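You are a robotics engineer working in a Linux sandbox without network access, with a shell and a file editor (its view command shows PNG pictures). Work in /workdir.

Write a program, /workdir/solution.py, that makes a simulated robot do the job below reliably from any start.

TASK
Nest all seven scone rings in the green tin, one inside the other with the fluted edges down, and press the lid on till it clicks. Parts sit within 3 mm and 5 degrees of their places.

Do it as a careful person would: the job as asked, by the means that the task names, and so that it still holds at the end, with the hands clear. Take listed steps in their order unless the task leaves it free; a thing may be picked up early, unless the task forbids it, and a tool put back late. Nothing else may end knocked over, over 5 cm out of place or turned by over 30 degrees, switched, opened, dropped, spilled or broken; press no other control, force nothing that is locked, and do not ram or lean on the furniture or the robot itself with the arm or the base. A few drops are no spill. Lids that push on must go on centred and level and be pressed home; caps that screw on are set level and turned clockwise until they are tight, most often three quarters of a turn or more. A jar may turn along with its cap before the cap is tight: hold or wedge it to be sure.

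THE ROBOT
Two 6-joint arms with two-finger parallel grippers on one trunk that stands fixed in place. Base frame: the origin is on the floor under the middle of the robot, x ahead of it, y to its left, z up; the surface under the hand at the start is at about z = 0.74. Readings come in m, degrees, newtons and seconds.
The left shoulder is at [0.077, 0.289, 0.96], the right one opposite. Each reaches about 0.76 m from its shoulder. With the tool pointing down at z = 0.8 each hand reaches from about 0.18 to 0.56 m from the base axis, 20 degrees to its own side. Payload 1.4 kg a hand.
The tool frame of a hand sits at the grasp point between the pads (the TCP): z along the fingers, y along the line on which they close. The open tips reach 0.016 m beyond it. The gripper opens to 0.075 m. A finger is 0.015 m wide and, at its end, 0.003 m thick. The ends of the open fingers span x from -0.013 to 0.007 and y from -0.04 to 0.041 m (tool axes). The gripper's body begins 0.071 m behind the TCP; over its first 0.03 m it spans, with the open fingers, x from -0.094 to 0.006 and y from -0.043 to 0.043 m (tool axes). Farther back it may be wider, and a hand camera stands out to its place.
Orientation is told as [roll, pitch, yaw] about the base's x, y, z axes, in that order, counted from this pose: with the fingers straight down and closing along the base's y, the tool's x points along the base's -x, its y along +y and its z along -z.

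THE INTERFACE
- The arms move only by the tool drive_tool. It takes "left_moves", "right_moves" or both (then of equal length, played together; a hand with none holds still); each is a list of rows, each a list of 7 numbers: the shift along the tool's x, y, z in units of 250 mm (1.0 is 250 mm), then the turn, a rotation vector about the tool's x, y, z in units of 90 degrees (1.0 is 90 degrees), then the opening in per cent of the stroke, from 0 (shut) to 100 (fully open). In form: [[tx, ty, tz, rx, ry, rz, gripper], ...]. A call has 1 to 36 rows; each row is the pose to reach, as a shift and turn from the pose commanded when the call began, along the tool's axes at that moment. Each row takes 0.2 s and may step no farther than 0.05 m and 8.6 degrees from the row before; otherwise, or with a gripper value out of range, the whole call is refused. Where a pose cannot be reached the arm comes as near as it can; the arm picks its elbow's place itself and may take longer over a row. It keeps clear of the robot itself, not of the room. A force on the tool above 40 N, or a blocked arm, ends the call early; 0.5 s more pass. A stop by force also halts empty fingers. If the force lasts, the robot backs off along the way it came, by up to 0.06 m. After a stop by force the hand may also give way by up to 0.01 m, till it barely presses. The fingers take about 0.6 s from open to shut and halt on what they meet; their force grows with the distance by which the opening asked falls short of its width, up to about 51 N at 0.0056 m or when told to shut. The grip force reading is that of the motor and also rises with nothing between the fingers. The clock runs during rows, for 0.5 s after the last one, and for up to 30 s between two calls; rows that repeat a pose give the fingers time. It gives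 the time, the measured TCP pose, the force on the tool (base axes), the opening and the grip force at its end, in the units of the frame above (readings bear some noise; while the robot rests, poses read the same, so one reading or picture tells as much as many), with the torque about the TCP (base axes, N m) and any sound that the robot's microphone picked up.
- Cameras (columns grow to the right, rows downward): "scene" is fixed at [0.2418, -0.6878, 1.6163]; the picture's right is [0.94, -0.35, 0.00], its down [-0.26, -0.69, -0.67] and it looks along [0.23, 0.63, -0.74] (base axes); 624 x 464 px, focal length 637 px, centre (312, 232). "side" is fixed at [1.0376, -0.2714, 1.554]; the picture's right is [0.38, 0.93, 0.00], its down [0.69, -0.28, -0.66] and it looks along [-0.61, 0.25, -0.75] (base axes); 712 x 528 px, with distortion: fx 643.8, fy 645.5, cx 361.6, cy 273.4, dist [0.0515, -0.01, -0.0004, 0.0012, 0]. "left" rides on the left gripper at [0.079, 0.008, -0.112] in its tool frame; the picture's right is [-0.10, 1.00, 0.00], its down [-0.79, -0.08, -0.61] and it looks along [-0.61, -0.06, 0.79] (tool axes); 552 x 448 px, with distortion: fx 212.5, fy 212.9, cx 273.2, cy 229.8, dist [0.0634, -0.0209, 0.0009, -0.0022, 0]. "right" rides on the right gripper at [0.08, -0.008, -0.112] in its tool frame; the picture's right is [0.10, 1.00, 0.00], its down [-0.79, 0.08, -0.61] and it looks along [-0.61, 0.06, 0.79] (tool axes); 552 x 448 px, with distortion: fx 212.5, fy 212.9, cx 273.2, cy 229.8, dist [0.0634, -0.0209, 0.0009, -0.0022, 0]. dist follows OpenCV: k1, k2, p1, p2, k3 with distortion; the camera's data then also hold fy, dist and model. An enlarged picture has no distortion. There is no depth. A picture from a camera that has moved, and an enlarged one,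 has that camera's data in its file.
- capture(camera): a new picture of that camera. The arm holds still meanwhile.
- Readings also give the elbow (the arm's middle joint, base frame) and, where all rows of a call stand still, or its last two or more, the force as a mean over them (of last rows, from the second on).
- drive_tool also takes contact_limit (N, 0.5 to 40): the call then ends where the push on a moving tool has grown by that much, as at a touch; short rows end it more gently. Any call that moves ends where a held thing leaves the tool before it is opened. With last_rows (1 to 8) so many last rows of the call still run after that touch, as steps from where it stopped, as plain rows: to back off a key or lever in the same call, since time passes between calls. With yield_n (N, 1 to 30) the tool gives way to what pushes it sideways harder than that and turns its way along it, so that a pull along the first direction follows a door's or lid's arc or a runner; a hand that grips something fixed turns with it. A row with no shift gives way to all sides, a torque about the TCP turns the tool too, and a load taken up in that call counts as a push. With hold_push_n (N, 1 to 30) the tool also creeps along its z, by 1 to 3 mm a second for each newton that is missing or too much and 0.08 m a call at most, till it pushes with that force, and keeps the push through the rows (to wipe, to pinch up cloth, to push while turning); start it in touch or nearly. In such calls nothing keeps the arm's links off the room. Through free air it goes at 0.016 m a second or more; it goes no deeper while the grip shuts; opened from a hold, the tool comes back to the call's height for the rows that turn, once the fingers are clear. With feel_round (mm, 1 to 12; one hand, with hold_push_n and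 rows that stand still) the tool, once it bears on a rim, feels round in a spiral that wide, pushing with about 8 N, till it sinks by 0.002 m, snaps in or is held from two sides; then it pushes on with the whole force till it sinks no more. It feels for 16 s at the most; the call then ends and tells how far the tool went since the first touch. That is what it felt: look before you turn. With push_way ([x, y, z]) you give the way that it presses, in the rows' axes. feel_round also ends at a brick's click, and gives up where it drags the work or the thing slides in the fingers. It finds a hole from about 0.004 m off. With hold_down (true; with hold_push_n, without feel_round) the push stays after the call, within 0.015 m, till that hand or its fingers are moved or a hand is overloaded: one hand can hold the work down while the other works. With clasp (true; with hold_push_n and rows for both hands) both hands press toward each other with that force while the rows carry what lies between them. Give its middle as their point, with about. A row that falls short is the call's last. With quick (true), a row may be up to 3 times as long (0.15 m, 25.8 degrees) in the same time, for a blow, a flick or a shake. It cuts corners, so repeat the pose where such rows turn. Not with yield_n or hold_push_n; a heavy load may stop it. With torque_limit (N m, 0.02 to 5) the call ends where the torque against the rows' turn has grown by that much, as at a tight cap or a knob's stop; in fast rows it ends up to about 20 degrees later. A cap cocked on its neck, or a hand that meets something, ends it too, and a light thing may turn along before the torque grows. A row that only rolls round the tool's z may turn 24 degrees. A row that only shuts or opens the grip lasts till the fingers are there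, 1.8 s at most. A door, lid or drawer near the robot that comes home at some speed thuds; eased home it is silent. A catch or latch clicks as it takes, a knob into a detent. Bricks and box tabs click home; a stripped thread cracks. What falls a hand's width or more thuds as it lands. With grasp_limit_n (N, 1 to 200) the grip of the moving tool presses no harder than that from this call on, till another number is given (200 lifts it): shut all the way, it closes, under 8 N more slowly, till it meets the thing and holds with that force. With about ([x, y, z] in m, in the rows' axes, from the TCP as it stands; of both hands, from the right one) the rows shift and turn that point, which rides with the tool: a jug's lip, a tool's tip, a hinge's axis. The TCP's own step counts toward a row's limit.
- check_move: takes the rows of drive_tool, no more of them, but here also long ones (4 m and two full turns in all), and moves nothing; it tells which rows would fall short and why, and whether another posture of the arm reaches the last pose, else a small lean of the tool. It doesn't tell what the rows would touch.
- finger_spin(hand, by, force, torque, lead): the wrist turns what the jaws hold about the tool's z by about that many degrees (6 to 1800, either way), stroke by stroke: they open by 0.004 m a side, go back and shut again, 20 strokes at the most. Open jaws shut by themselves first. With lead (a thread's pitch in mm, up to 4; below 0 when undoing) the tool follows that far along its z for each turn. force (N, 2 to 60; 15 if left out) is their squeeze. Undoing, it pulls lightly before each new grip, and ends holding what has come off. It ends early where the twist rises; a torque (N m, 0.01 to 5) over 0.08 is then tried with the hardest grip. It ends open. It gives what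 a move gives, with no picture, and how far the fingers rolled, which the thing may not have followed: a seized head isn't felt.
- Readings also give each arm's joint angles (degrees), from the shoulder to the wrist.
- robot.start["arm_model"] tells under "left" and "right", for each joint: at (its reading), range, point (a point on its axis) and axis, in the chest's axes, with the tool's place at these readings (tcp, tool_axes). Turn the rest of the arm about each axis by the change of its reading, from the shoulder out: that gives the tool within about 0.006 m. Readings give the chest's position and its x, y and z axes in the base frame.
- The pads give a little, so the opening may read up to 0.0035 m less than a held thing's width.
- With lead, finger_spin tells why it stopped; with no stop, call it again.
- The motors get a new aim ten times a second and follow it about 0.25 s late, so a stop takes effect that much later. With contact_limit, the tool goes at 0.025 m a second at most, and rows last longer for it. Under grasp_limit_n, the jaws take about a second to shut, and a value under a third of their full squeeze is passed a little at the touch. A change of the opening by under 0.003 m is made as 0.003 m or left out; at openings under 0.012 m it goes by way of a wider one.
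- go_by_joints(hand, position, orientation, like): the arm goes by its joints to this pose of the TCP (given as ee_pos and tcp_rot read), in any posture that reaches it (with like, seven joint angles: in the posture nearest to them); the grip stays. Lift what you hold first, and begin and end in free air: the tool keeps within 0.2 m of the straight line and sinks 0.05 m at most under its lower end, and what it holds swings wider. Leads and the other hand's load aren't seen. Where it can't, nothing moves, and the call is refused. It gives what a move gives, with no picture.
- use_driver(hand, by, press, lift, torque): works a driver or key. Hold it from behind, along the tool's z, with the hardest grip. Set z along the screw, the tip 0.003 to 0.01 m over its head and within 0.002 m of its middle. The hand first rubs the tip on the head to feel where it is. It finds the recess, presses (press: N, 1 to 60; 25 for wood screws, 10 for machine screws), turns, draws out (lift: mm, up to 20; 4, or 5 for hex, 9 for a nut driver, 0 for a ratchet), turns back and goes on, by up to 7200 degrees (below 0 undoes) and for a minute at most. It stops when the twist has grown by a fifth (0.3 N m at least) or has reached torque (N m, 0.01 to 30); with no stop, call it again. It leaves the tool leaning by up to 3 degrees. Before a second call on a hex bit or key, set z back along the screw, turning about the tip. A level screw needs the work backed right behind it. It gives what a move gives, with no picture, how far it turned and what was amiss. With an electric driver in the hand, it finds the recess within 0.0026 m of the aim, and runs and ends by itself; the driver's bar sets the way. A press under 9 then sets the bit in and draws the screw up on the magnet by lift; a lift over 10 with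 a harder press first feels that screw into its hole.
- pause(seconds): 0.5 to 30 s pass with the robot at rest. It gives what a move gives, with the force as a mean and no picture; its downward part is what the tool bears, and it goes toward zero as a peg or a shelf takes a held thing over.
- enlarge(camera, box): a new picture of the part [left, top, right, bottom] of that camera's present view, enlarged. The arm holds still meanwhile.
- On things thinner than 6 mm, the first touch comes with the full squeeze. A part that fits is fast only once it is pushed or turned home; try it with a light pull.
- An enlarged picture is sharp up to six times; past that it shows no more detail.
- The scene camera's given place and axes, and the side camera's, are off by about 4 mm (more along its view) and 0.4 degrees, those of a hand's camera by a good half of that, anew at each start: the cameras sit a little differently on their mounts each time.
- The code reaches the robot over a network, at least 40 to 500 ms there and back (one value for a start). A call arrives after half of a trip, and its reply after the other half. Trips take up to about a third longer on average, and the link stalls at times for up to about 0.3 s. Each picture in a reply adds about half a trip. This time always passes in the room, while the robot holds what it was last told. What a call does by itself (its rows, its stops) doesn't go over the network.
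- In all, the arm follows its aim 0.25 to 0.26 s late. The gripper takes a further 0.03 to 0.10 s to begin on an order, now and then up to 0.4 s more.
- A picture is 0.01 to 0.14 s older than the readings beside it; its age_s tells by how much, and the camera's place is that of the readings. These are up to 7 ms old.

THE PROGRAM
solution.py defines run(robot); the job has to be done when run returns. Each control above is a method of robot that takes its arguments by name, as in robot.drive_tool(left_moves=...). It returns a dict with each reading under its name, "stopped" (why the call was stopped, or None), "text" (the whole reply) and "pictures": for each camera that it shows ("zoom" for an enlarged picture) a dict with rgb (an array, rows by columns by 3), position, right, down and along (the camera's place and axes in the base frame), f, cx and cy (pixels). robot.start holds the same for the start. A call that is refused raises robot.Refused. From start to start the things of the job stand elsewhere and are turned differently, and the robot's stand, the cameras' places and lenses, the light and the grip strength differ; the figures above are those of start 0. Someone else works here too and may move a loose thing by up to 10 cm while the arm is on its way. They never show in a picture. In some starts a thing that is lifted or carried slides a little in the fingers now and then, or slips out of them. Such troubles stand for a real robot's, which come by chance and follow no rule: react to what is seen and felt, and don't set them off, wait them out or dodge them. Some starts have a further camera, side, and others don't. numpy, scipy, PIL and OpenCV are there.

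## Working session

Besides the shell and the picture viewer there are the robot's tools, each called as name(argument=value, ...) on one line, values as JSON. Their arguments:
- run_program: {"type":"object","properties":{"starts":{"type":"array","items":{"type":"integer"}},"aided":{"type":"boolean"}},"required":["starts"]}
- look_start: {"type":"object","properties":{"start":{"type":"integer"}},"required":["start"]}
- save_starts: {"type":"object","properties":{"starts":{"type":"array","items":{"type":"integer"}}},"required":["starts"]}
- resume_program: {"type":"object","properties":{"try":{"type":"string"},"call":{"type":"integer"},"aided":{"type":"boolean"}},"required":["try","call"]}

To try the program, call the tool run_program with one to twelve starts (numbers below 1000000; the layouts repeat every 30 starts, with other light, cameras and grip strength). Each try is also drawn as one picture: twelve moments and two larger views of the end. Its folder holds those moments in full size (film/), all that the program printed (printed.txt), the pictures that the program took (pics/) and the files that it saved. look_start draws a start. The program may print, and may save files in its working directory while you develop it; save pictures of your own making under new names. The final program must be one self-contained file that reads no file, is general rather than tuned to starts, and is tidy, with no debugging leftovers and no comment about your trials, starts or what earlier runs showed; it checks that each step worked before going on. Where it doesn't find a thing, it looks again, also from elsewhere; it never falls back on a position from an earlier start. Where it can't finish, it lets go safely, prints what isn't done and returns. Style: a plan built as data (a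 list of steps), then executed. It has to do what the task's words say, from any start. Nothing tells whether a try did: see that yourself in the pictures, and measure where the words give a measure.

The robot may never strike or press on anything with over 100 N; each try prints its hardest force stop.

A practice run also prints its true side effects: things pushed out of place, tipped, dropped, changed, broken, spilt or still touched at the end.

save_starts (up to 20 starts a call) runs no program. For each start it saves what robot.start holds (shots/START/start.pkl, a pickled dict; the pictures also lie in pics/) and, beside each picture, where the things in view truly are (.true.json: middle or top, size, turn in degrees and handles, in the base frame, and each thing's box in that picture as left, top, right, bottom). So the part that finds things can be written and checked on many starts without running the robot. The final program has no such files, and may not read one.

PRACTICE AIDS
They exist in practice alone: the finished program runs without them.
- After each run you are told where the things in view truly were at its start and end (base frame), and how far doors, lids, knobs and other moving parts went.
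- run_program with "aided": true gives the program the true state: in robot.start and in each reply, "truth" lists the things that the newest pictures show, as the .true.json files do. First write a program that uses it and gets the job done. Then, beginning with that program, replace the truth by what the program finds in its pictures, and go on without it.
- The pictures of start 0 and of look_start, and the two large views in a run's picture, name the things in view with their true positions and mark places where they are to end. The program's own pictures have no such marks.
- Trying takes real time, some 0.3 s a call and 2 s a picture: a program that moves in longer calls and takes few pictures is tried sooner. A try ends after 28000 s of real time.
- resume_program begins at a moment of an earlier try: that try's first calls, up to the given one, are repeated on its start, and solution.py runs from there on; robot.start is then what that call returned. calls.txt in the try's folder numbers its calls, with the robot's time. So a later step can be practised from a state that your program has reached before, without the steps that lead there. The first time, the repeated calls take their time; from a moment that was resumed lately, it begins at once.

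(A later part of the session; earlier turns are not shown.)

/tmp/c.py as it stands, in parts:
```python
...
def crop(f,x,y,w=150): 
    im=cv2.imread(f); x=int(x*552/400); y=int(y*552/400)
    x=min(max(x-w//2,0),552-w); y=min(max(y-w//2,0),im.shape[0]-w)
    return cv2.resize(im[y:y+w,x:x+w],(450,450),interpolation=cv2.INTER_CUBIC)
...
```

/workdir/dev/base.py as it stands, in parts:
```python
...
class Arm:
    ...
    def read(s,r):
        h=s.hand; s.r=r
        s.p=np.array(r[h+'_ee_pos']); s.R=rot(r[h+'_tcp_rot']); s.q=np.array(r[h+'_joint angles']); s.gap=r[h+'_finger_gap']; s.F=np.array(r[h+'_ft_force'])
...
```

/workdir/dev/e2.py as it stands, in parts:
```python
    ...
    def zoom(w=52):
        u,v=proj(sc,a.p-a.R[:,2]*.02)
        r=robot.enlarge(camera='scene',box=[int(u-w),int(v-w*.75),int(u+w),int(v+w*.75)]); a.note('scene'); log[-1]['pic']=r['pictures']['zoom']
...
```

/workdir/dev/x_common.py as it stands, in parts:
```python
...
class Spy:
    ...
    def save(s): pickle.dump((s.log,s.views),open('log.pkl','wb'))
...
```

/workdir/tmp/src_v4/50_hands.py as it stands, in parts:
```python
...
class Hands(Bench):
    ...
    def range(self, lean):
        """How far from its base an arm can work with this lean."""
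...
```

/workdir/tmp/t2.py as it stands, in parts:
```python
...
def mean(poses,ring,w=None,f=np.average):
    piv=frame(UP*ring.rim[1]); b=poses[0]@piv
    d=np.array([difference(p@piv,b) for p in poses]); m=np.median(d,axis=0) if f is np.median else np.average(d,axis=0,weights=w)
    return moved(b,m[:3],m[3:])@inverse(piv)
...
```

```bash
cd /workdir; for d in runs/047_*; do cmp -s solution.py $d/solution.py && echo -n "same " || echo -n "DIFF "; done; echo; cmp solution.py tmp/final_candidate_2.py && echo identical; for d in runs/047_*; do echo "== $d"; cat $d/printed.txt | cut -c1-150; done
```

```text
same same same same same same same same same same same same 
identical
== runs/047_start211
Could not nest the 50 mm ring: the 50 mm ring is no longer where it was.
Could not nest the 30 mm ring: the left hand does not settle where it should.
Could not press the lid on: the left arm stopped short (stopped in row 9 (left hand): the held thing left the tool; the commanded pose is now the meas
All seven rings are nested in the tin and the lid has clicked on.
== runs/047_start212
All seven rings are nested in the tin and the lid has clicked on.
== runs/047_start213
Could not nest the 80 mm ring: the 80 mm ring is no longer where it was.
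All seven rings are nested in the tin and the lid has clicked on.
== runs/047_start214
Could not stand the tin within easy reach: the tin is no longer where it was.
Could not nest the 60 mm ring: the left arm stopped short (out of reach).
Could not press the lid on: the left arm stopped short (stopped in row 8 (left hand): the held thing left the tool; the commanded pose is now the meas
Could not press the lid on: the left arm stopped short (stopped in row 10 (left hand): the held thing left the tool; the commanded pose is now the mea
All seven rings are nested in the tin and the lid has clicked on.
== runs/047_start215
All seven rings are nested in the tin and the lid has clicked on.
== runs/047_start216
Could not nest the 80 mm ring: the 80 mm ring is no longer where it was.
All seven rings are nested in the tin and the lid has clicked on.
== runs/047_start217
All seven rings are nested in the tin and the lid has clicked on.
== runs/047_start218
All seven rings are nested in the tin and the lid has clicked on.
== runs/047_start219
Could not nest the 30 mm ring: the 30 mm ring is no longer where it was.
All seven rings are nested in the tin and the lid has clicked on.
== runs/047_start220
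Could not nest the 90 mm ring: the 90 mm ring is no longer where it was.
All seven rings are nested in the tin and the lid has clicked on.
== runs/047_start221
All seven rings are nested in the tin and the lid has clicked on.
== runs/047_start222
All seven rings are nested in the tin and the lid has clicked on.
```

View /workdir/runs/047_start214/film.png

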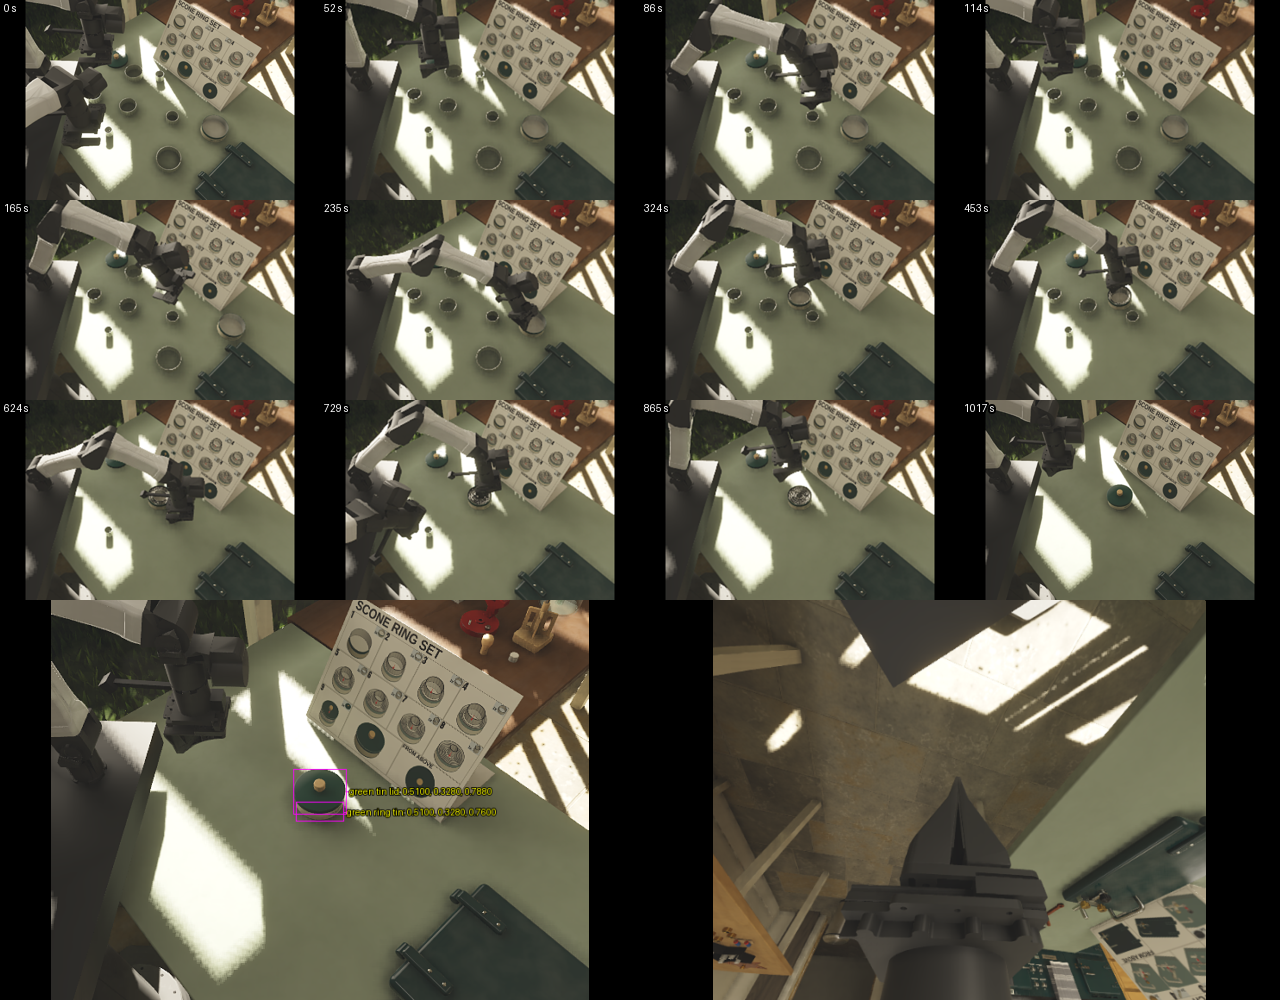

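View /workdir/runs/047_start211/film.png

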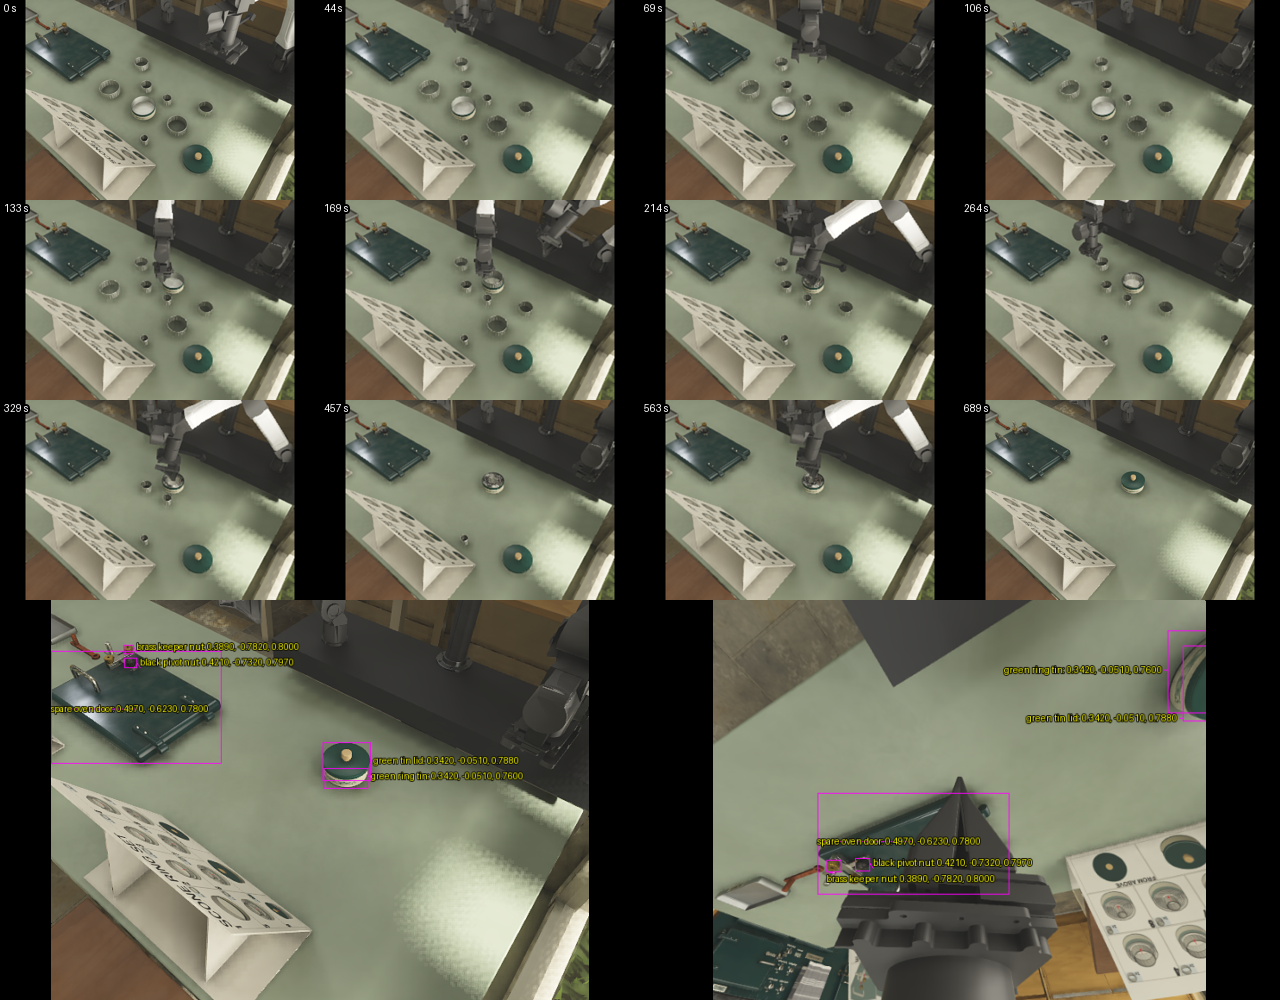

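run_program(starts=[223,224,225,226,227,228,229,230,231,232,233,234])

```text
start 223: the program ran to its end; ended at 701 s after 619 calls; force stops 0; side effects: none; picture: runs/048_start223/film.png
truly, at the start (base frame, m): green ring tin middle [0.372, -0.196, 0.76], turned -89.0 degrees; fluted scone ring middle [0.517, 0.159, 0.756], turned -168.0 degrees; fluted scone ring middle [0.31, -0.005, 0.756], turned -125.0 degrees; fluted scone ring middle [0.503, -0.108, 0.756], turned -65.0 degrees; fluted scone ring middle [0.414, 0.188, 0.756], turned 108.0 degrees; fluted scone ring middle [0.481, 0.061, 0.756], turned -142.0 degrees; fluted scone ring middle [0.617, 0.093, 0.756], turned 102.0 degrees; fluted scone ring middle [0.56, -0.214, 0.756], turned 15.0 degrees; green tin lid middle [0.428, 0.326, 0.757], turned -120.0 degrees
truly, at the end (base frame, m): green ring tin middle [0.373, -0.198, 0.76], turned -88.0 degrees; fluted scone ring middle [0.372, -0.197, 0.76], turned 149.0 degrees; fluted scone ring middle [0.372, -0.197, 0.76], turned -157.0 degrees; fluted scone ring middle [0.373, -0.197, 0.76], turned -70.0 degrees; fluted scone ring middle [0.373, -0.197, 0.76], turned 60.0 degrees; fluted scone ring middle [0.373, -0.197, 0.76], turned -164.0 degrees; fluted scone ring middle [0.373, -0.197, 0.76], turned 64.0 degrees; fluted scone ring middle [0.373, -0.197, 0.76], turned 25.0 degrees; green tin lid middle [0.373, -0.198, 0.788], turned 174.0 degrees; black pivot nut middle [0.421, -0.632, 0.797], turned -90.0 degrees; spare oven door middle [0.497, -0.523, 0.78], turned -90.0 degrees; brass keeper nut middle [0.389, -0.682, 0.8], turned -90.0 degrees; latch keeper middle [0.421, -0.682, 0.784], turned -90.0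 degrees; brass keeper nut middle [0.453, -0.682, 0.8], turned -90.0 degrees; new latch middle [0.421, -0.688, 0.799], turned -90.0 degrees
All seven rings are nested in the tin and the lid has clicked on.

start 224: the program ran to its end; ended at 714 s after 505 calls; force stops 0; side effects: none; picture: runs/048_start224/film.png
truly, at the start (base frame, m): green ring tin middle [0.577, -0.123, 0.76], turned 19.0 degrees; fluted scone ring middle [0.431, -0.156, 0.756], turned 60.0 degrees; fluted scone ring middle [0.486, -0.002, 0.756], turned -67.0 degrees; fluted scone ring middle [0.317, -0.052, 0.756], turned -79.0 degrees; fluted scone ring middle [0.352, 0.033, 0.756], turned -24.0 degrees; fluted scone ring middle [0.527, -0.265, 0.756], turned -55.0 degrees; fluted scone ring middle [0.369, 0.234, 0.756], turned 155.0 degrees; fluted scone ring middle [0.324, -0.28, 0.756], turned -93.0 degrees; green tin lid middle [0.653, 0.226, 0.757], turned -90.0 degrees
truly, at the end (base frame, m): green ring tin middle [0.415, -0.068, 0.76], turned 35.0 degrees; fluted scone ring middle [0.415, -0.068, 0.76], turned 72.0 degrees; fluted scone ring middle [0.415, -0.068, 0.76], turned -68.0 degrees; fluted scone ring middle [0.415, -0.068, 0.76], turned -90.0 degrees; fluted scone ring middle [0.414, -0.068, 0.76], turned -41.0 degrees; fluted scone ring middle [0.415, -0.067, 0.76], turned -23.0 degrees; fluted scone ring middle [0.415, -0.068, 0.76], turned 105.0 degrees; fluted scone ring middle [0.415, -0.068, 0.76], turned -63.0 degrees; green tin lid middle [0.415, -0.068, 0.788], turned -124.0 degrees; spare oven door middle [0.497, -0.623, 0.78], turned -90.0 degrees; black pivot nut middle [0.421, -0.732, 0.797], turned -90.0 degrees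; brass keeper nut middle [0.389, -0.782, 0.8], turned -90.0 degrees
All seven rings are nested in the tin and the lid has clicked on.

start 225: the program ran to its end; ended at 566 s after 507 calls; force stops 0; side effects: none; picture: runs/048_start225/film.png
truly, at the start (base frame, m): green ring tin middle [0.495, -0.06, 0.76], turned -173.0 degrees; fluted scone ring middle [0.322, -0.025, 0.756], turned -63.0 degrees; fluted scone ring middle [0.517, 0.061, 0.756], turned 11.0 degrees; fluted scone ring middle [0.383, -0.303, 0.756], turned 15.0 degrees; fluted scone ring middle [0.429, 0.167, 0.756], turned -126.0 degrees; fluted scone ring middle [0.602, 0.064, 0.756], turned 160.0 degrees; fluted scone ring middle [0.324, 0.097, 0.756], turned 6.0 degrees; fluted scone ring middle [0.563, -0.195, 0.756], turned -14.0 degrees; green tin lid middle [0.6, 0.216, 0.757], turned -94.0 degrees
truly, at the end (base frame, m): green ring tin middle [0.397, 0.009, 0.76], turned -159.0 degrees; fluted scone ring middle [0.397, 0.009, 0.76], turned -73.0 degrees; fluted scone ring middle [0.398, 0.008, 0.76], turned -2.0 degrees; fluted scone ring middle [0.396, 0.008, 0.76], turned 58.0 degrees; fluted scone ring middle [0.397, 0.009, 0.76], turned -146.0 degrees; fluted scone ring middle [0.397, 0.008, 0.76], turned 157.0 degrees; fluted scone ring middle [0.397, 0.009, 0.76], turned 1.0 degrees; fluted scone ring middle [0.396, 0.008, 0.76], turned 17.0 degrees; green tin lid middle [0.397, 0.009, 0.788], turned -126.0 degrees; black pivot nut middle [0.421, -0.682, 0.797], turned -90.0 degrees; spare oven door middle [0.497, -0.573, 0.78], turned -90.0 degrees; brass keeper nut middle [0.389, -0.732, 0.8], turned -90.0 degrees; latch keeper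 middle [0.421, -0.732, 0.784], turned -90.0 degrees; brass keeper nut middle [0.453, -0.732, 0.8], turned -90.0 degrees; new latch middle [0.421, -0.738, 0.799], turned -90.0 degrees
All seven rings are nested in the tin and the lid has clicked on.

start 226: the program ran to its end; ended at 652 s after 565 calls; force stops 0; side effects: none; picture: runs/048_start226/film.png
truly, at the start (base frame, m): green ring tin middle [0.509, -0.146, 0.76], turned 2.0 degrees; fluted scone ring middle [0.397, 0.048, 0.756], turned 56.0 degrees; fluted scone ring middle [0.509, 0.026, 0.756], turned 78.0 degrees; fluted scone ring middle [0.342, -0.134, 0.756], turned -174.0 degrees; fluted scone ring middle [0.329, 0.035, 0.756], turned 180.0 degrees; fluted scone ring middle [0.639, -0.134, 0.756], turned -77.0 degrees; fluted scone ring middle [0.639, -0.023, 0.756], turned -5.0 degrees; fluted scone ring middle [0.578, -0.35, 0.756], turned 3.0 degrees; green tin lid middle [0.563, 0.244, 0.757], turned 43.0 degrees
truly, at the end (base frame, m): green ring tin middle [0.49, -0.17, 0.76], turned 0.0 degrees; fluted scone ring middle [0.49, -0.17, 0.76], turned 28.0 degrees; fluted scone ring middle [0.49, -0.17, 0.76], turned 59.0 degrees; fluted scone ring middle [0.489, -0.17, 0.76], turned 173.0 degrees; fluted scone ring middle [0.49, -0.17, 0.76], turned 145.0 degrees; fluted scone ring middle [0.489, -0.17, 0.76], turned -116.0 degrees; fluted scone ring middle [0.489, -0.17, 0.76], turned -9.0 degrees; fluted scone ring middle [0.489, -0.17, 0.76], turned 26.0 degrees; green tin lid middle [0.49, -0.17, 0.788], turned -10.0 degrees; spare oven door middle [0.497, -0.623, 0.78], turned -90.0 degrees; black pivot nut middle [0.421, -0.732, 0.797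], turned -90.0 degrees; brass keeper nut middle [0.389, -0.782, 0.8], turned -90.0 degrees
All seven rings are nested in the tin and the lid has clicked on.

start 227: the program ran to its end; ended at 909 s after 635 calls; force stops 0; side effects: none; picture: runs/048_start227/film.png
truly, at the start (base frame, m): green ring tin middle [0.597, -0.14, 0.76], turned 167.0 degrees; fluted scone ring middle [0.391, -0.008, 0.756], turned 103.0 degrees; fluted scone ring middle [0.414, 0.064, 0.756], turned -82.0 degrees; fluted scone ring middle [0.457, -0.185, 0.756], turned -170.0 degrees; fluted scone ring middle [0.398, 0.154, 0.756], turned -174.0 degrees; fluted scone ring middle [0.39, -0.092, 0.756], turned -124.0 degrees; fluted scone ring middle [0.583, 0.082, 0.756], turned 45.0 degrees; fluted scone ring middle [0.524, -0.345, 0.756], turned -163.0 degrees; green tin lid middle [0.583, 0.291, 0.757], turned 13.0 degrees; spare oven door middle [0.497, -0.623, 0.78], turned -90.0 degrees; black pivot nut middle [0.421, -0.732, 0.797], turned -90.0 degrees; brass keeper nut middle [0.389, -0.782, 0.8], turned -90.0 degrees; latch keeper middle [0.421, -0.782, 0.784], turned -90.0 degrees; brass keeper nut middle [0.453, -0.782, 0.8], turned -90.0 degrees; new latch middle [0.421, -0.788, 0.799], turned -90.0 degrees
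truly, at the end (base frame, m): green ring tin middle [0.496, -0.103, 0.76], turned 176.0 degrees; fluted scone ring middle [0.496, -0.103, 0.76], turned 86.0 degrees; fluted scone ring middle [0.495, -0.103, 0.76], turned -104.0 degrees; fluted scone ring middle [0.495, -0.104, 0.76], turned -162.0 degrees; fluted scone ring middle [0.497, -0.103, 0.76], turned 158.0 degrees; fluted scone ring middle [0.495, -0.104, 0.76], turned -133.0 degrees; fluted scone ring middle [0.496, -0.104, 0.76], turned 22.0 degrees; fluted scone ring middle [0.497, -0.103, 0.76], turned -132.0 degrees; green tin lid middle [0.496, -0.103, 0.788], turned -39.0 degrees; spare oven door middle [0.497, -0.623, 0.78], turned -90.0 degrees; brass keeper nut middle [0.389, -0.782, 0.8], turned -90.0 degrees
All seven rings are nested in the tin and the lid has clicked on.

start 228: the program ran to its end; ended at 1019 s after 651 calls; force stops 0; side effects: none; picture: runs/048_start228/film.png
truly, at the start (base frame, m): green ring tin middle [0.459, -0.091, 0.76], turned 112.0 degrees; fluted scone ring middle [0.283, 0.062, 0.756], turned -70.0 degrees; fluted scone ring middle [0.324, -0.021, 0.756], turned -42.0 degrees; fluted scone ring middle [0.635, -0.272, 0.756], turned 31.0 degrees; fluted scone ring middle [0.495, 0.072, 0.756], turned -120.0 degrees; fluted scone ring middle [0.627, -0.093, 0.756], turned -38.0 degrees; fluted scone ring middle [0.599, 0.07, 0.756], turned -177.0 degrees; fluted scone ring middle [0.347, -0.263, 0.756], turned -127.0 degrees; green tin lid middle [0.427, 0.225, 0.757], turned 15.0 degrees
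truly, at the end (base frame, m): green ring tin middle [0.459, -0.091, 0.76], turned 112.0 degrees; fluted scone ring middle [0.458, -0.092, 0.76], turned -100.0 degrees; fluted scone ring middle [0.459, -0.091, 0.76], turned -59.0 degrees; fluted scone ring middle [0.459, -0.092, 0.76], turned 56.0 degrees; fluted scone ring middle [0.458, -0.092, 0.76], turned -140.0 degrees; fluted scone ring middle [0.459, -0.092, 0.76], turned -26.0 degrees; fluted scone ring middle [0.458, -0.092, 0.76], turned 150.0 degrees; fluted scone ring middle [0.459, -0.093, 0.76], turned -102.0 degrees; green tin lid middle [0.459, -0.091, 0.788], turned -24.0 degrees; spare oven door middle [0.497, -0.623, 0.78], turned -90.0 degrees; black pivot nut middle [0.421, -0.732, 0.797], turned -90.0 degrees; brass keeper nut middle [0.389, -0.782, 0.8], turned -90.0 degrees
Could not press the lid on: the left arm stopped short (stopped in row 7 (left hand): the held thing left the tool; the commanded pose is now the measured one).
All seven rings are nested in the tin and the lid has clicked on.

start 229: the program ran to its end; ended at 829 s after 580 calls; force stops 0; side effects: none; picture: runs/048_start229/film.png
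truly, at the start (base frame, m): green ring tin middle [0.367, -0.121, 0.76], turned -168.0 degrees; fluted scone ring middle [0.371, 0.012, 0.756], turned 105.0 degrees; fluted scone ring middle [0.479, -0.061, 0.756], turned 4.0 degrees; fluted scone ring middle [0.371, -0.241, 0.756], turned -134.0 degrees; fluted scone ring middle [0.592, 0.047, 0.756], turned -48.0 degrees; fluted scone ring middle [0.575, -0.193, 0.756], turned -156.0 degrees; fluted scone ring middle [0.457, 0.108, 0.756], turned 117.0 degrees; fluted scone ring middle [0.65, -0.347, 0.756], turned 100.0 degrees; green tin lid middle [0.61, 0.292, 0.757], turned 95.0 degrees; spare oven door middle [0.497, -0.623, 0.78], turned -90.0 degrees; black pivot nut middle [0.421, -0.732, 0.797], turned -90.0 degrees; brass keeper nut middle [0.389, -0.782, 0.8], turned -90.0 degrees; latch keeper middle [0.421, -0.782, 0.784], turned -90.0 degrees; brass keeper nut middle [0.453, -0.782, 0.8], turned -90.0 degrees; new latch middle [0.421, -0.788, 0.799], turned -90.0 degrees
truly, at the end (base frame, m): green ring tin middle [0.368, -0.122, 0.76], turned -168.0 degrees; fluted scone ring middle [0.368, -0.122, 0.76], turned 89.0 degrees; fluted scone ring middle [0.368, -0.123, 0.76], turned 4.0 degrees; fluted scone ring middle [0.368, -0.123, 0.76], turned -115.0 degrees; fluted scone ring middle [0.367, -0.123, 0.76], turned -68.0 degrees; fluted scone ring middle [0.368, -0.122, 0.76], turned -136.0 degrees; fluted scone ring middle [0.368, -0.122, 0.76], turned 95.0 degrees; fluted scone ring middle [0.367, -0.122, 0.76], turned 152.0 degrees; green tin lid middle [0.368, -0.122, 0.788], turned 50.0 degrees; spare oven door middle [0.497, -0.623, 0.78], turned -90.0 degrees; black pivot nut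 middle [0.421, -0.732, 0.797], turned -90.0 degrees; brass keeper nut middle [0.389, -0.782, 0.8], turned -90.0 degrees
Could not nest the 90 mm ring: the 90 mm ring is no longer where it was.
Could not press the lid on: the right arm stopped short (stopped in row 5 (right hand): the held thing left the tool; the commanded pose is now the measured one).
All seven rings are nested in the tin and the lid has clicked on.

start 230: the program ran to its end; ended at 748 s after 544 calls; force stops 0; side effects: none; picture: runs/048_start230/film.png
truly, at the start (base frame, m): green ring tin middle [0.293, 0.062, 0.76], turned -110.0 degrees; fluted scone ring middle [0.617, 0.048, 0.756], turned -111.0 degrees; fluted scone ring middle [0.425, 0.203, 0.756], turned -5.0 degrees; fluted scone ring middle [0.439, 0.049, 0.756], turned -127.0 degrees; fluted scone ring middle [0.326, 0.196, 0.756], turned -52.0 degrees; fluted scone ring middle [0.499, -0.051, 0.756], turned 148.0 degrees; fluted scone ring middle [0.571, 0.138, 0.756], turned 170.0 degrees; fluted scone ring middle [0.471, -0.174, 0.756], turned -87.0 degrees; green tin lid middle [0.662, 0.273, 0.757], turned 159.0 degrees; spare oven door middle [0.497, -0.573, 0.78], turned -90.0 degrees; black pivot nut middle [0.421, -0.682, 0.797], turned -90.0 degrees; brass keeper nut middle [0.389, -0.732, 0.8], turned -90.0 degrees; latch keeper middle [0.421, -0.732, 0.784], turned -90.0 degrees; brass keeper nut middle [0.453, -0.732, 0.8], turned -90.0 degrees; new latch middle [0.421, -0.738, 0.799], turned -90.0 degrees
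truly, at the end (base frame, m): green ring tin middle [0.292, 0.062, 0.76], turned -110.0 degrees; fluted scone ring middle [0.294, 0.061, 0.76], turned -132.0 degrees; fluted scone ring middle [0.293, 0.062, 0.76], turned -37.0 degrees; fluted scone ring middle [0.293, 0.062, 0.76], turned -140.0 degrees; fluted scone ring middle [0.293, 0.062, 0.76], turned -77.0 degrees; fluted scone ring middle [0.293, 0.062, 0.76], turned 176.0 degrees; fluted scone ring middle [0.292, 0.062, 0.76], turned 141.0 degrees; fluted scone ring middle [0.292, 0.062, 0.76], turned -46.0 degrees; green tin lid middle [0.292, 0.062, 0.788], turned 114.0 degrees; black pivot nut middle [0.421, -0.682, 0.797], turned -90.0 degrees; spare oven door middle [0.497, -0.573, 0.78], turned -90.0 degrees; brass keeper nut middle [0.389, -0.732, 0.8], turned -90.0 degrees; latch keeper middle [0.421, -0.732, 0.784], turned -90.0 degrees; brass keeper nut middle [0.453, -0.732, 0.8], turned -90.0 degrees; new latch middle [0.421, -0.738, 0.799], turned -90.0 degrees
All seven rings are nested in the tin and the lid has clicked on.

start 231: the program ran to its end; ended at 743 s after 572 calls; force stops 0; side effects: none; picture: runs/048_start231/film.png
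truly, at the start (base frame, m): green ring tin middle [0.519, 0.114, 0.76], turned 53.0 degrees; fluted scone ring middle [0.529, 0.348, 0.756], turned 60.0 degrees; fluted scone ring middle [0.31, 0.405, 0.756], turned 102.0 degrees; fluted scone ring middle [0.619, 0.297, 0.756], turned 6.0 degrees; fluted scone ring middle [0.421, 0.436, 0.756], turned -115.0 degrees; fluted scone ring middle [0.659, 0.033, 0.756], turned -155.0 degrees; fluted scone ring middle [0.447, 0.255, 0.756], turned 78.0 degrees; fluted scone ring middle [0.712, 0.181, 0.756], turned -38.0 degrees; green tin lid middle [0.369, 0.57, 0.757], turned -179.0 degrees
truly, at the end (base frame, m): green ring tin middle [0.479, 0.141, 0.76], turned 54.0 degrees; fluted scone ring middle [0.479, 0.141, 0.76], turned 33.0 degrees; fluted scone ring middle [0.479, 0.142, 0.76], turned 57.0 degrees; fluted scone ring middle [0.479, 0.142, 0.76], turned -15.0 degrees; fluted scone ring middle [0.479, 0.141, 0.76], turned -157.0 degrees; fluted scone ring middle [0.479, 0.142, 0.76], turned -156.0 degrees; fluted scone ring middle [0.478, 0.142, 0.76], turned 63.0 degrees; fluted scone ring middle [0.479, 0.142, 0.76], turned -55.0 degrees; green tin lid middle [0.479, 0.141, 0.788], turned 147.0 degrees
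Could not press the lid on: the lid is no longer where it was.
All seven rings are nested in the tin and the lid has clicked on.

start 232: the program ran to its end; ended at 671 s after 511 calls; force stops 0; side effects: none; picture: runs/048_start232/film.png
truly, at the start (base frame, m): green ring tin middle [0.509, 0.192, 0.76], turned -112.0 degrees; fluted scone ring middle [0.413, -0.061, 0.756], turned -34.0 degrees; fluted scone ring middle [0.327, -0.179, 0.756], turned 146.0 degrees; fluted scone ring middle [0.482, -0.137, 0.756], turned 84.0 degrees; fluted scone ring middle [0.296, -0.027, 0.756], turned 159.0 degrees; fluted scone ring middle [0.514, 0.003, 0.756], turned 63.0 degrees; fluted scone ring middle [0.312, 0.21, 0.756], turned 165.0 degrees; fluted scone ring middle [0.562, -0.246, 0.756], turned -2.0 degrees; green tin lid middle [0.5, 0.391, 0.757], turned -66.0 degrees; black pivot nut middle [0.421, -0.632, 0.797], turned -90.0 degrees; spare oven door middle [0.497, -0.523, 0.78], turned -90.0 degrees; brass keeper nut middle [0.389, -0.682, 0.8], turned -90.0 degrees; latch keeper middle [0.421, -0.682, 0.784], turned -90.0 degrees; brass keeper nut middle [0.453, -0.682, 0.8], turned -90.0 degrees; new latch middle [0.421, -0.688, 0.799], turned -90.0 degrees
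truly, at the end (base frame, m): green ring tin middle [0.486, 0.197, 0.76], turned -113.0 degrees; fluted scone ring middle [0.485, 0.196, 0.76], turned -1.0 degrees; fluted scone ring middle [0.485, 0.197, 0.76], turned -165.0 degrees; fluted scone ring middle [0.486, 0.197, 0.76], turned 123.0 degrees; fluted scone ring middle [0.486, 0.197, 0.76], turned -160.0 degrees; fluted scone ring middle [0.485, 0.197, 0.76], turned 83.0 degrees; fluted scone ring middle [0.486, 0.197, 0.76], turned 168.0 degrees; fluted scone ring middle [0.486, 0.196, 0.76], turned 65.0 degrees; green tin lid middle [0.486, 0.197, 0.788], turned -91.0 degrees; black pivot nut middle [0.421, -0.632, 0.797], turned -90.0 degrees; spare oven door middle [0.497, -0.523, 0.78], turned -90.0 degrees; brass keeper nut middle [0.389, -0.682, 0.8], turned -90.0 degrees; latch keeper middle [0.421, -0.682, 0.784], turned -90.0 degrees; brass keeper nut middle [0.453, -0.682, 0.8], turned -90.0 degrees; new latch middle [0.421, -0.688, 0.799], turned -90.0 degrees
All seven rings are nested in the tin and the lid has clicked on.

start 233: the program ran to its end; ended at 936 s after 693 calls; force stops 0; side effects: none; picture: runs/048_start233/film.png
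truly, at the start (base frame, m): green ring tin middle [0.582, -0.127, 0.76], turned 63.0 degrees; fluted scone ring middle [0.383, -0.134, 0.756], turned -156.0 degrees; fluted scone ring middle [0.47, -0.093, 0.756], turned -92.0 degrees; fluted scone ring middle [0.415, -0.234, 0.756], turned -31.0 degrees; fluted scone ring middle [0.366, 0.161, 0.756], turned 23.0 degrees; fluted scone ring middle [0.332, 0.0, 0.756], turned -15.0 degrees; fluted scone ring middle [0.474, 0.039, 0.756], turned -110.0 degrees; fluted scone ring middle [0.586, -0.267, 0.756], turned -171.0 degrees; green tin lid middle [0.569, 0.247, 0.757], turned 9.0 degrees; black pivot nut middle [0.421, -0.732, 0.797], turned -90.0 degrees; spare oven door middle [0.497, -0.623, 0.78], turned -90.0 degrees; brass keeper nut middle [0.389, -0.782, 0.8], turned -90.0 degrees; latch keeper middle [0.421, -0.782, 0.784], turned -90.0 degrees; brass keeper nut middle [0.453, -0.782, 0.8], turned -90.0 degrees; new latch middle [0.421, -0.788, 0.799], turned -90.0 degrees
truly, at the end (base frame, m): green ring tin middle [0.496, -0.178, 0.76], turned 61.0 degrees; fluted scone ring middle [0.495, -0.178, 0.76], turned -167.0 degrees; fluted scone ring middle [0.495, -0.177, 0.76], turned -123.0 degrees; fluted scone ring middle [0.495, -0.179, 0.76], turned -26.0 degrees; fluted scone ring middle [0.496, -0.178, 0.76], turned -23.0 degrees; fluted scone ring middle [0.496, -0.178, 0.76], turned -46.0 degrees; fluted scone ring middle [0.495, -0.178, 0.76], turned -129.0 degrees; fluted scone ring middle [0.496, -0.178, 0.76], turned -153.0 degrees; green tin lid middle [0.496, -0.178, 0.788], turned -45.0 degrees; spare oven door middle [0.497, -0.623, 0.78], turned -90.0 degrees; black pivot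 nut middle [0.421, -0.732, 0.797], turned -90.0 degrees; brass keeper nut middle [0.389, -0.782, 0.8], turned -90.0 degrees
Could not press the lid on: the right hand does not settle where it should.
All seven rings are nested in the tin and the lid has clicked on.

start 234: the program ran to its end; ended at 707 s after 579 calls; force stops 0; side effects: none; picture: runs/048_start234/film.png
truly, at the start (base frame, m): green ring tin middle [0.484, 0.195, 0.76], turned 90.0 degrees; fluted scone ring middle [0.464, 0.006, 0.756], turned 34.0 degrees; fluted scone ring middle [0.645, 0.099, 0.756], turned -155.0 degrees; fluted scone ring middle [0.705, -0.249, 0.756], turned 7.0 degrees; fluted scone ring middle [0.445, 0.33, 0.756], turned -23.0 degrees; fluted scone ring middle [0.475, -0.212, 0.756], turned 111.0 degrees; fluted scone ring middle [0.35, 0.067, 0.756], turned 123.0 degrees; fluted scone ring middle [0.588, -0.164, 0.756], turned -174.0 degrees; green tin lid middle [0.649, 0.27, 0.757], turned 28.0 degrees; black pivot nut middle [0.471, -0.632, 0.797], turned -90.0 degrees; spare oven door middle [0.547, -0.523, 0.78], turned -90.0 degrees; brass keeper nut middle [0.439, -0.682, 0.8], turned -90.0 degrees; latch keeper middle [0.471, -0.682, 0.784], turned -90.0 degrees; brass keeper nut middle [0.503, -0.682, 0.8], turned -90.0 degrees; new latch middle [0.471, -0.688, 0.799], turned -90.0 degrees
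truly, at the end (base frame, m): green ring tin middle [0.482, 0.196, 0.76], turned 90.0 degrees; fluted scone ring middle [0.483, 0.194, 0.76], turned 63.0 degrees; fluted scone ring middle [0.482, 0.196, 0.76], turned -130.0 degrees; fluted scone ring middle [0.483, 0.195, 0.76], turned 67.0 degrees; fluted scone ring middle [0.481, 0.196, 0.76], turned -42.0 degrees; fluted scone ring middle [0.482, 0.196, 0.76], turned 167.0 degrees; fluted scone ring middle [0.482, 0.195, 0.76], turned 148.0 degrees; fluted scone ring middle [0.482, 0.196, 0.76], turned -120.0 degrees; green tin lid middle [0.482, 0.196, 0.788], turned 17.0 degrees; black pivot nut middle [0.471, -0.632, 0.797], turned -90.0 degrees; brass keeper nut middle [0.439, -0.682, 0.8], turned -90.0 degrees; spare oven door middle [0.547, -0.523, 0.78], turned -90.0 degrees; latch keeper middle [0.471, -0.682, 0.784], turned -90.0 degrees; new latch middle [0.471, -0.688, 0.799], turned -90.0 degrees; brass keeper nut middle [0.503, -0.682, 0.8], turned -90.0 degrees
All seven rings are nested in the tin and the lid has clicked on.
```

```bash
cd /workdir; for d in runs/047_* runs/048_*; do cmp -s solution.py $d/solution.py || echo "DIFF $d"; done
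ls runs/048_start223/pics | tail -5; tail -3 runs/048_start223/calls.txt
python3 - <<'EOF'
import glob,json,re,numpy as np,cv2
from PIL import Image,ImageDraw
exec(open('/workdir/solution.py').read())
tiles=[]
for d in sorted(glob.glob('/workdir/runs/047_*')+glob.glob('/workdir/runs/048_*')):
    best=(0,None)
    for f in sorted(glob.glob(d+'/pics/*zoom.png'))[-110:]:
        g=np.asarray(Image.open(f).convert('L').resize((276,224)),np.float32); g=np.log(g+20)
        gx,gy=cv2.Sobel(g,cv2.CV_32F,1,0),cv2.Sobel(g,cv2.CV_32F,0,1)
        y,x=np.mgrid[:224,:276]; x=x-138; y=y-112; r=np.hypot(x,y)+1e-6
        rad=np.abs(gx*x+gy*y)/r; tan=np.abs(gx*y-gy*x)/r
        s=(np.minimum(rad,1)-np.minimum(tan,1))[r<60].mean()
        if s>best[0]: best=(s,f)
    im=Image.open(best[1]).convert('RGB'); w,h=im.size; im=im.crop((w//2-h*2//5,h//10,w//2+h*2//5,h*9//10)).resize((260,260),Image.LANCZOS)
    ImageDraw.Draw(im).text((4,4),d[-3:],fill=(255,255,0)); tiles.append(np.asarray(im))
Image.fromarray(np.vstack([np.hstack(tiles[i:i+6]) for i in range(0,24,6)])).save('/workdir/tmp/nests_047_048.png')
EOF
```

```text
650_zoom.png
651_zoom.json
651_zoom.png
662_zoom.json
662_zoom.png
617 694.5 s enlarge
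618 698.0 s drive_tool
619 700.6 s drive_tool
```

View /workdir/tmp/nests_047_048.png

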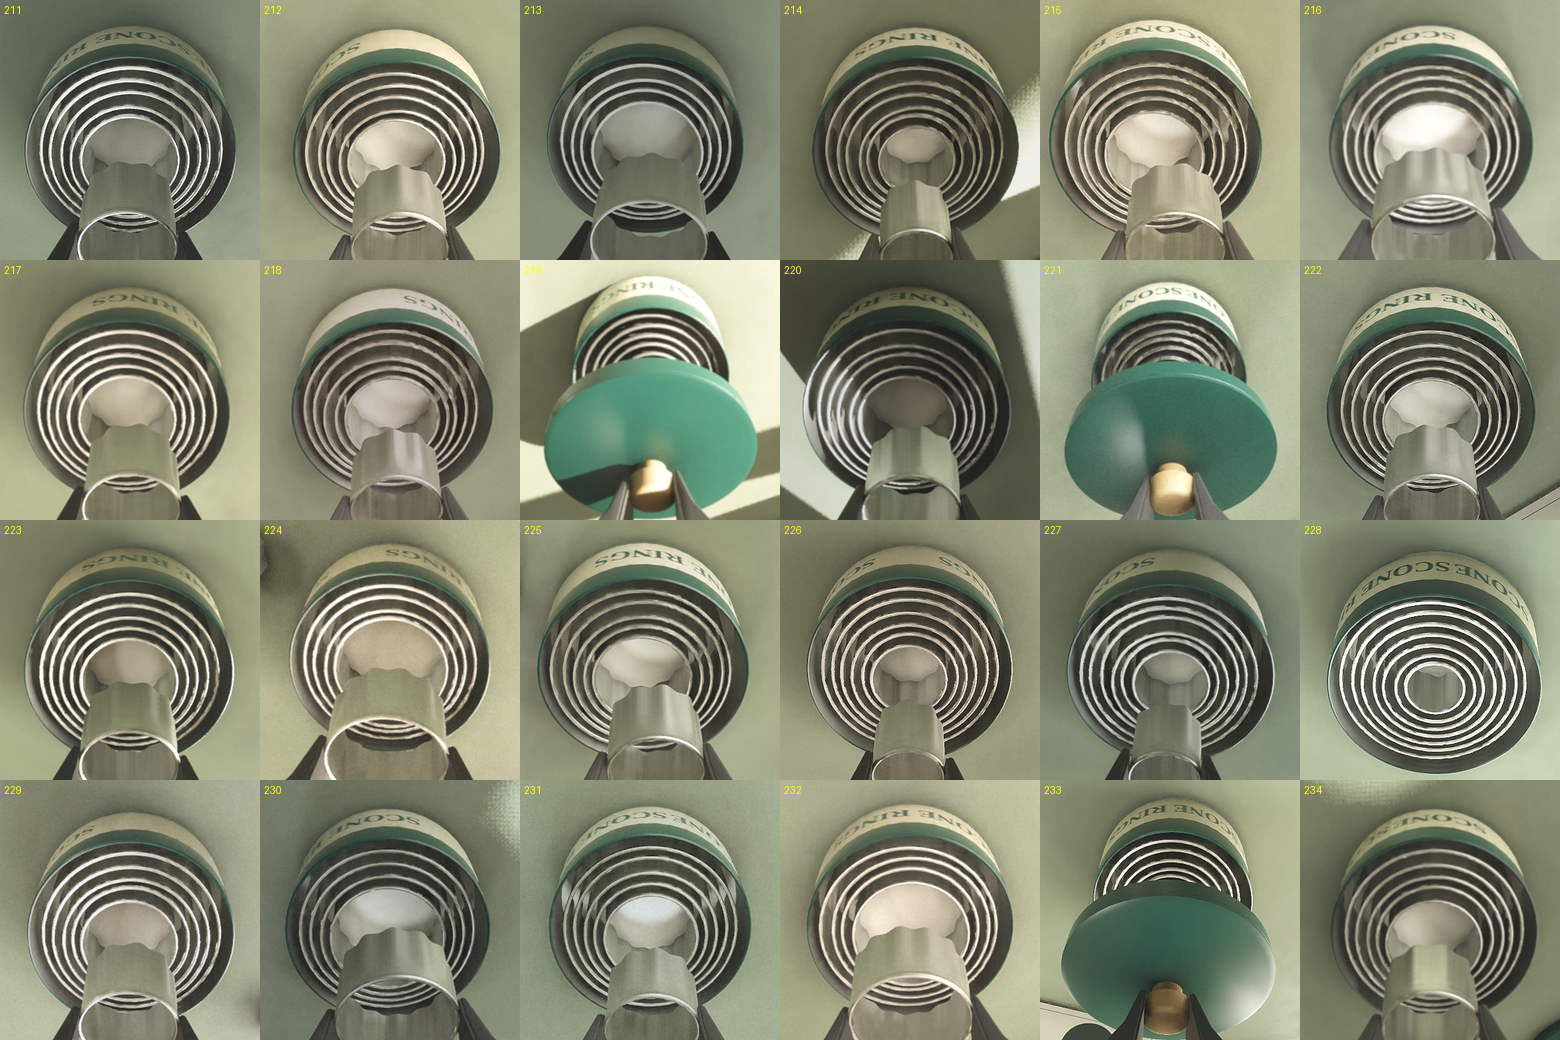

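```bash
cd /workdir; cat runs/047_*/printed.txt runs/048_*/printed.txt | sed 's/row [0-9]*/row N/' | cut -c1-130 | sort | uniq -c | sort -rn; echo; grep -l "held thing left" runs/04[78]_*/printed.txt; grep -l "no longer where" runs/04[78]_*/printed.txt | wc -l; cmp solution.py tmp/final_candidate_2.py && echo final-intact
```

```text
     24 All seven rings are nested in the tin and the lid has clicked on.
      4 Could not press the lid on: the left arm stopped short (stopped in row N (left hand): the held thing left the tool; the commanded 
      2 Could not nest the 90 mm ring: the 90 mm ring is no longer where it was.
      2 Could not nest the 80 mm ring: the 80 mm ring is no longer where it was.
      1 Could not stand the tin within easy reach: the tin is no longer where it was.
      1 Could not press the lid on: the right hand does not settle where it should.
      1 Could not press the lid on: the right arm stopped short (stopped in row N (right hand): the held thing left the tool; the commande
      1 Could not press the lid on: the lid is no longer where it was.
      1 Could not nest the 60 mm ring: the left arm stopped short (out of reach).
      1 Could not nest the 50 mm ring: the 50 mm ring is no longer where it was.
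      1 Could not nest the 30 mm ring: the left hand does not settle where it should.
      1 Could not nest the 30 mm ring: the 30 mm ring is no longer where it was.

runs/047_start211/printed.txt
runs/047_start214/printed.txt
runs/048_start228/printed.txt
runs/048_start229/printed.txt
8
final-intact
```

```bash
cd /workdir; python3 - <<'EOF'
import glob,numpy as np,cv2
from PIL import Image,ImageDraw
tiles=[]
for d in sorted(glob.glob('/workdir/runs/047_*')+glob.glob('/workdir/runs/048_*')):
    S=[]
    for f in sorted(glob.glob(d+'/pics/*zoom.png'))[-110:]:
        g=np.asarray(Image.open(f).convert('L').resize((276,224),Image.LANCZOS),np.float32); g=np.log(g+20)
        gx,gy=cv2.Sobel(g,cv2.CV_32F,1,0),cv2.Sobel(g,cv2.CV_32F,0,1); best=0
        for cy in (112,120,128):
            y,x=np.mgrid[:224,:276]; x=x-138; y=y-cy; r=np.hypot(x,y)+1e-6
            s=np.minimum(np.abs(gx*x+gy*y)/r,1)-np.minimum(np.abs(gx*y-gy*x)/r,1)
            best=max(best,min(s[(r>12)&(r<32)&m].mean() for m in (y>abs(x),-y>abs(x),x>abs(y),-x>abs(y))))
        S.append((best,f))
    top=max(S)[0]; f=[f for s,f in S if s>.8*top][-1]
    im=Image.open(f).convert('RGB'); w,h=im.size; im=im.crop((w//2-h*2//5,h//10,w//2+h*2//5,h*9//10)).resize((260,260),Image.LANCZOS)
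    ImageDraw.Draw(im).text((4,4),d[-3:],fill=(255,255,0)); tiles.append(np.asarray(im))
Image.fromarray(np.vstack([np.hstack(tiles[i:i+6]) for i in range(0,24,6)])).save('/workdir/tmp/nests_full.png')
EOF
```

```text
(no output)
```

View /workdir/tmp/nests_full.png

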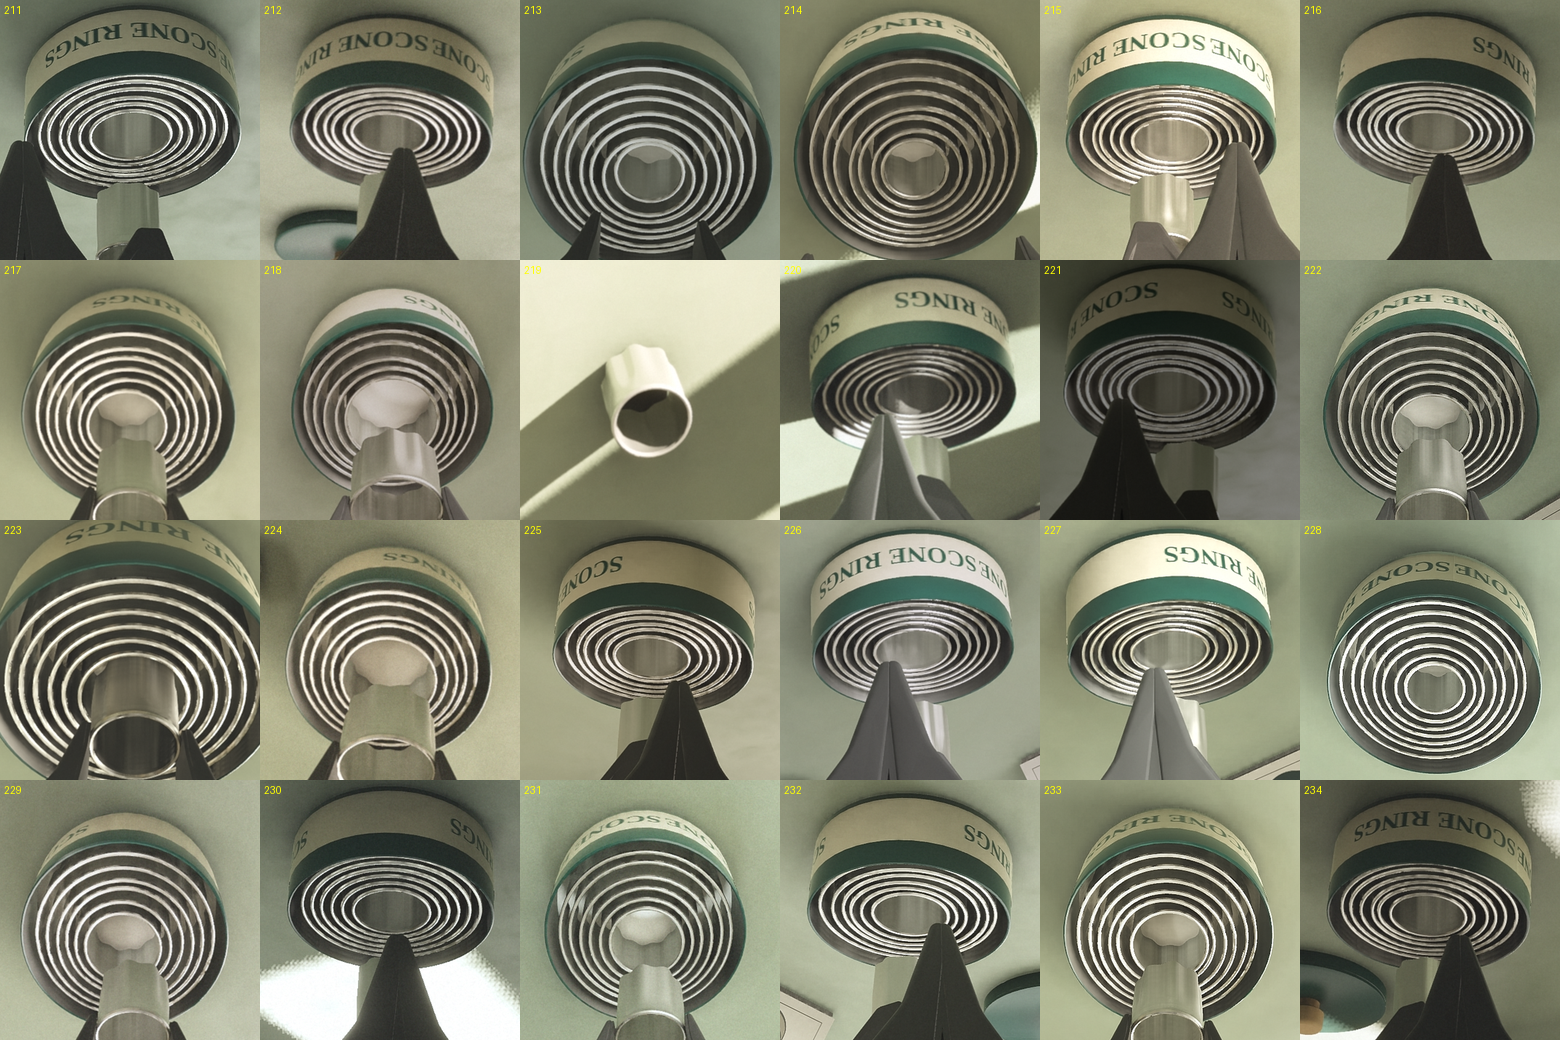

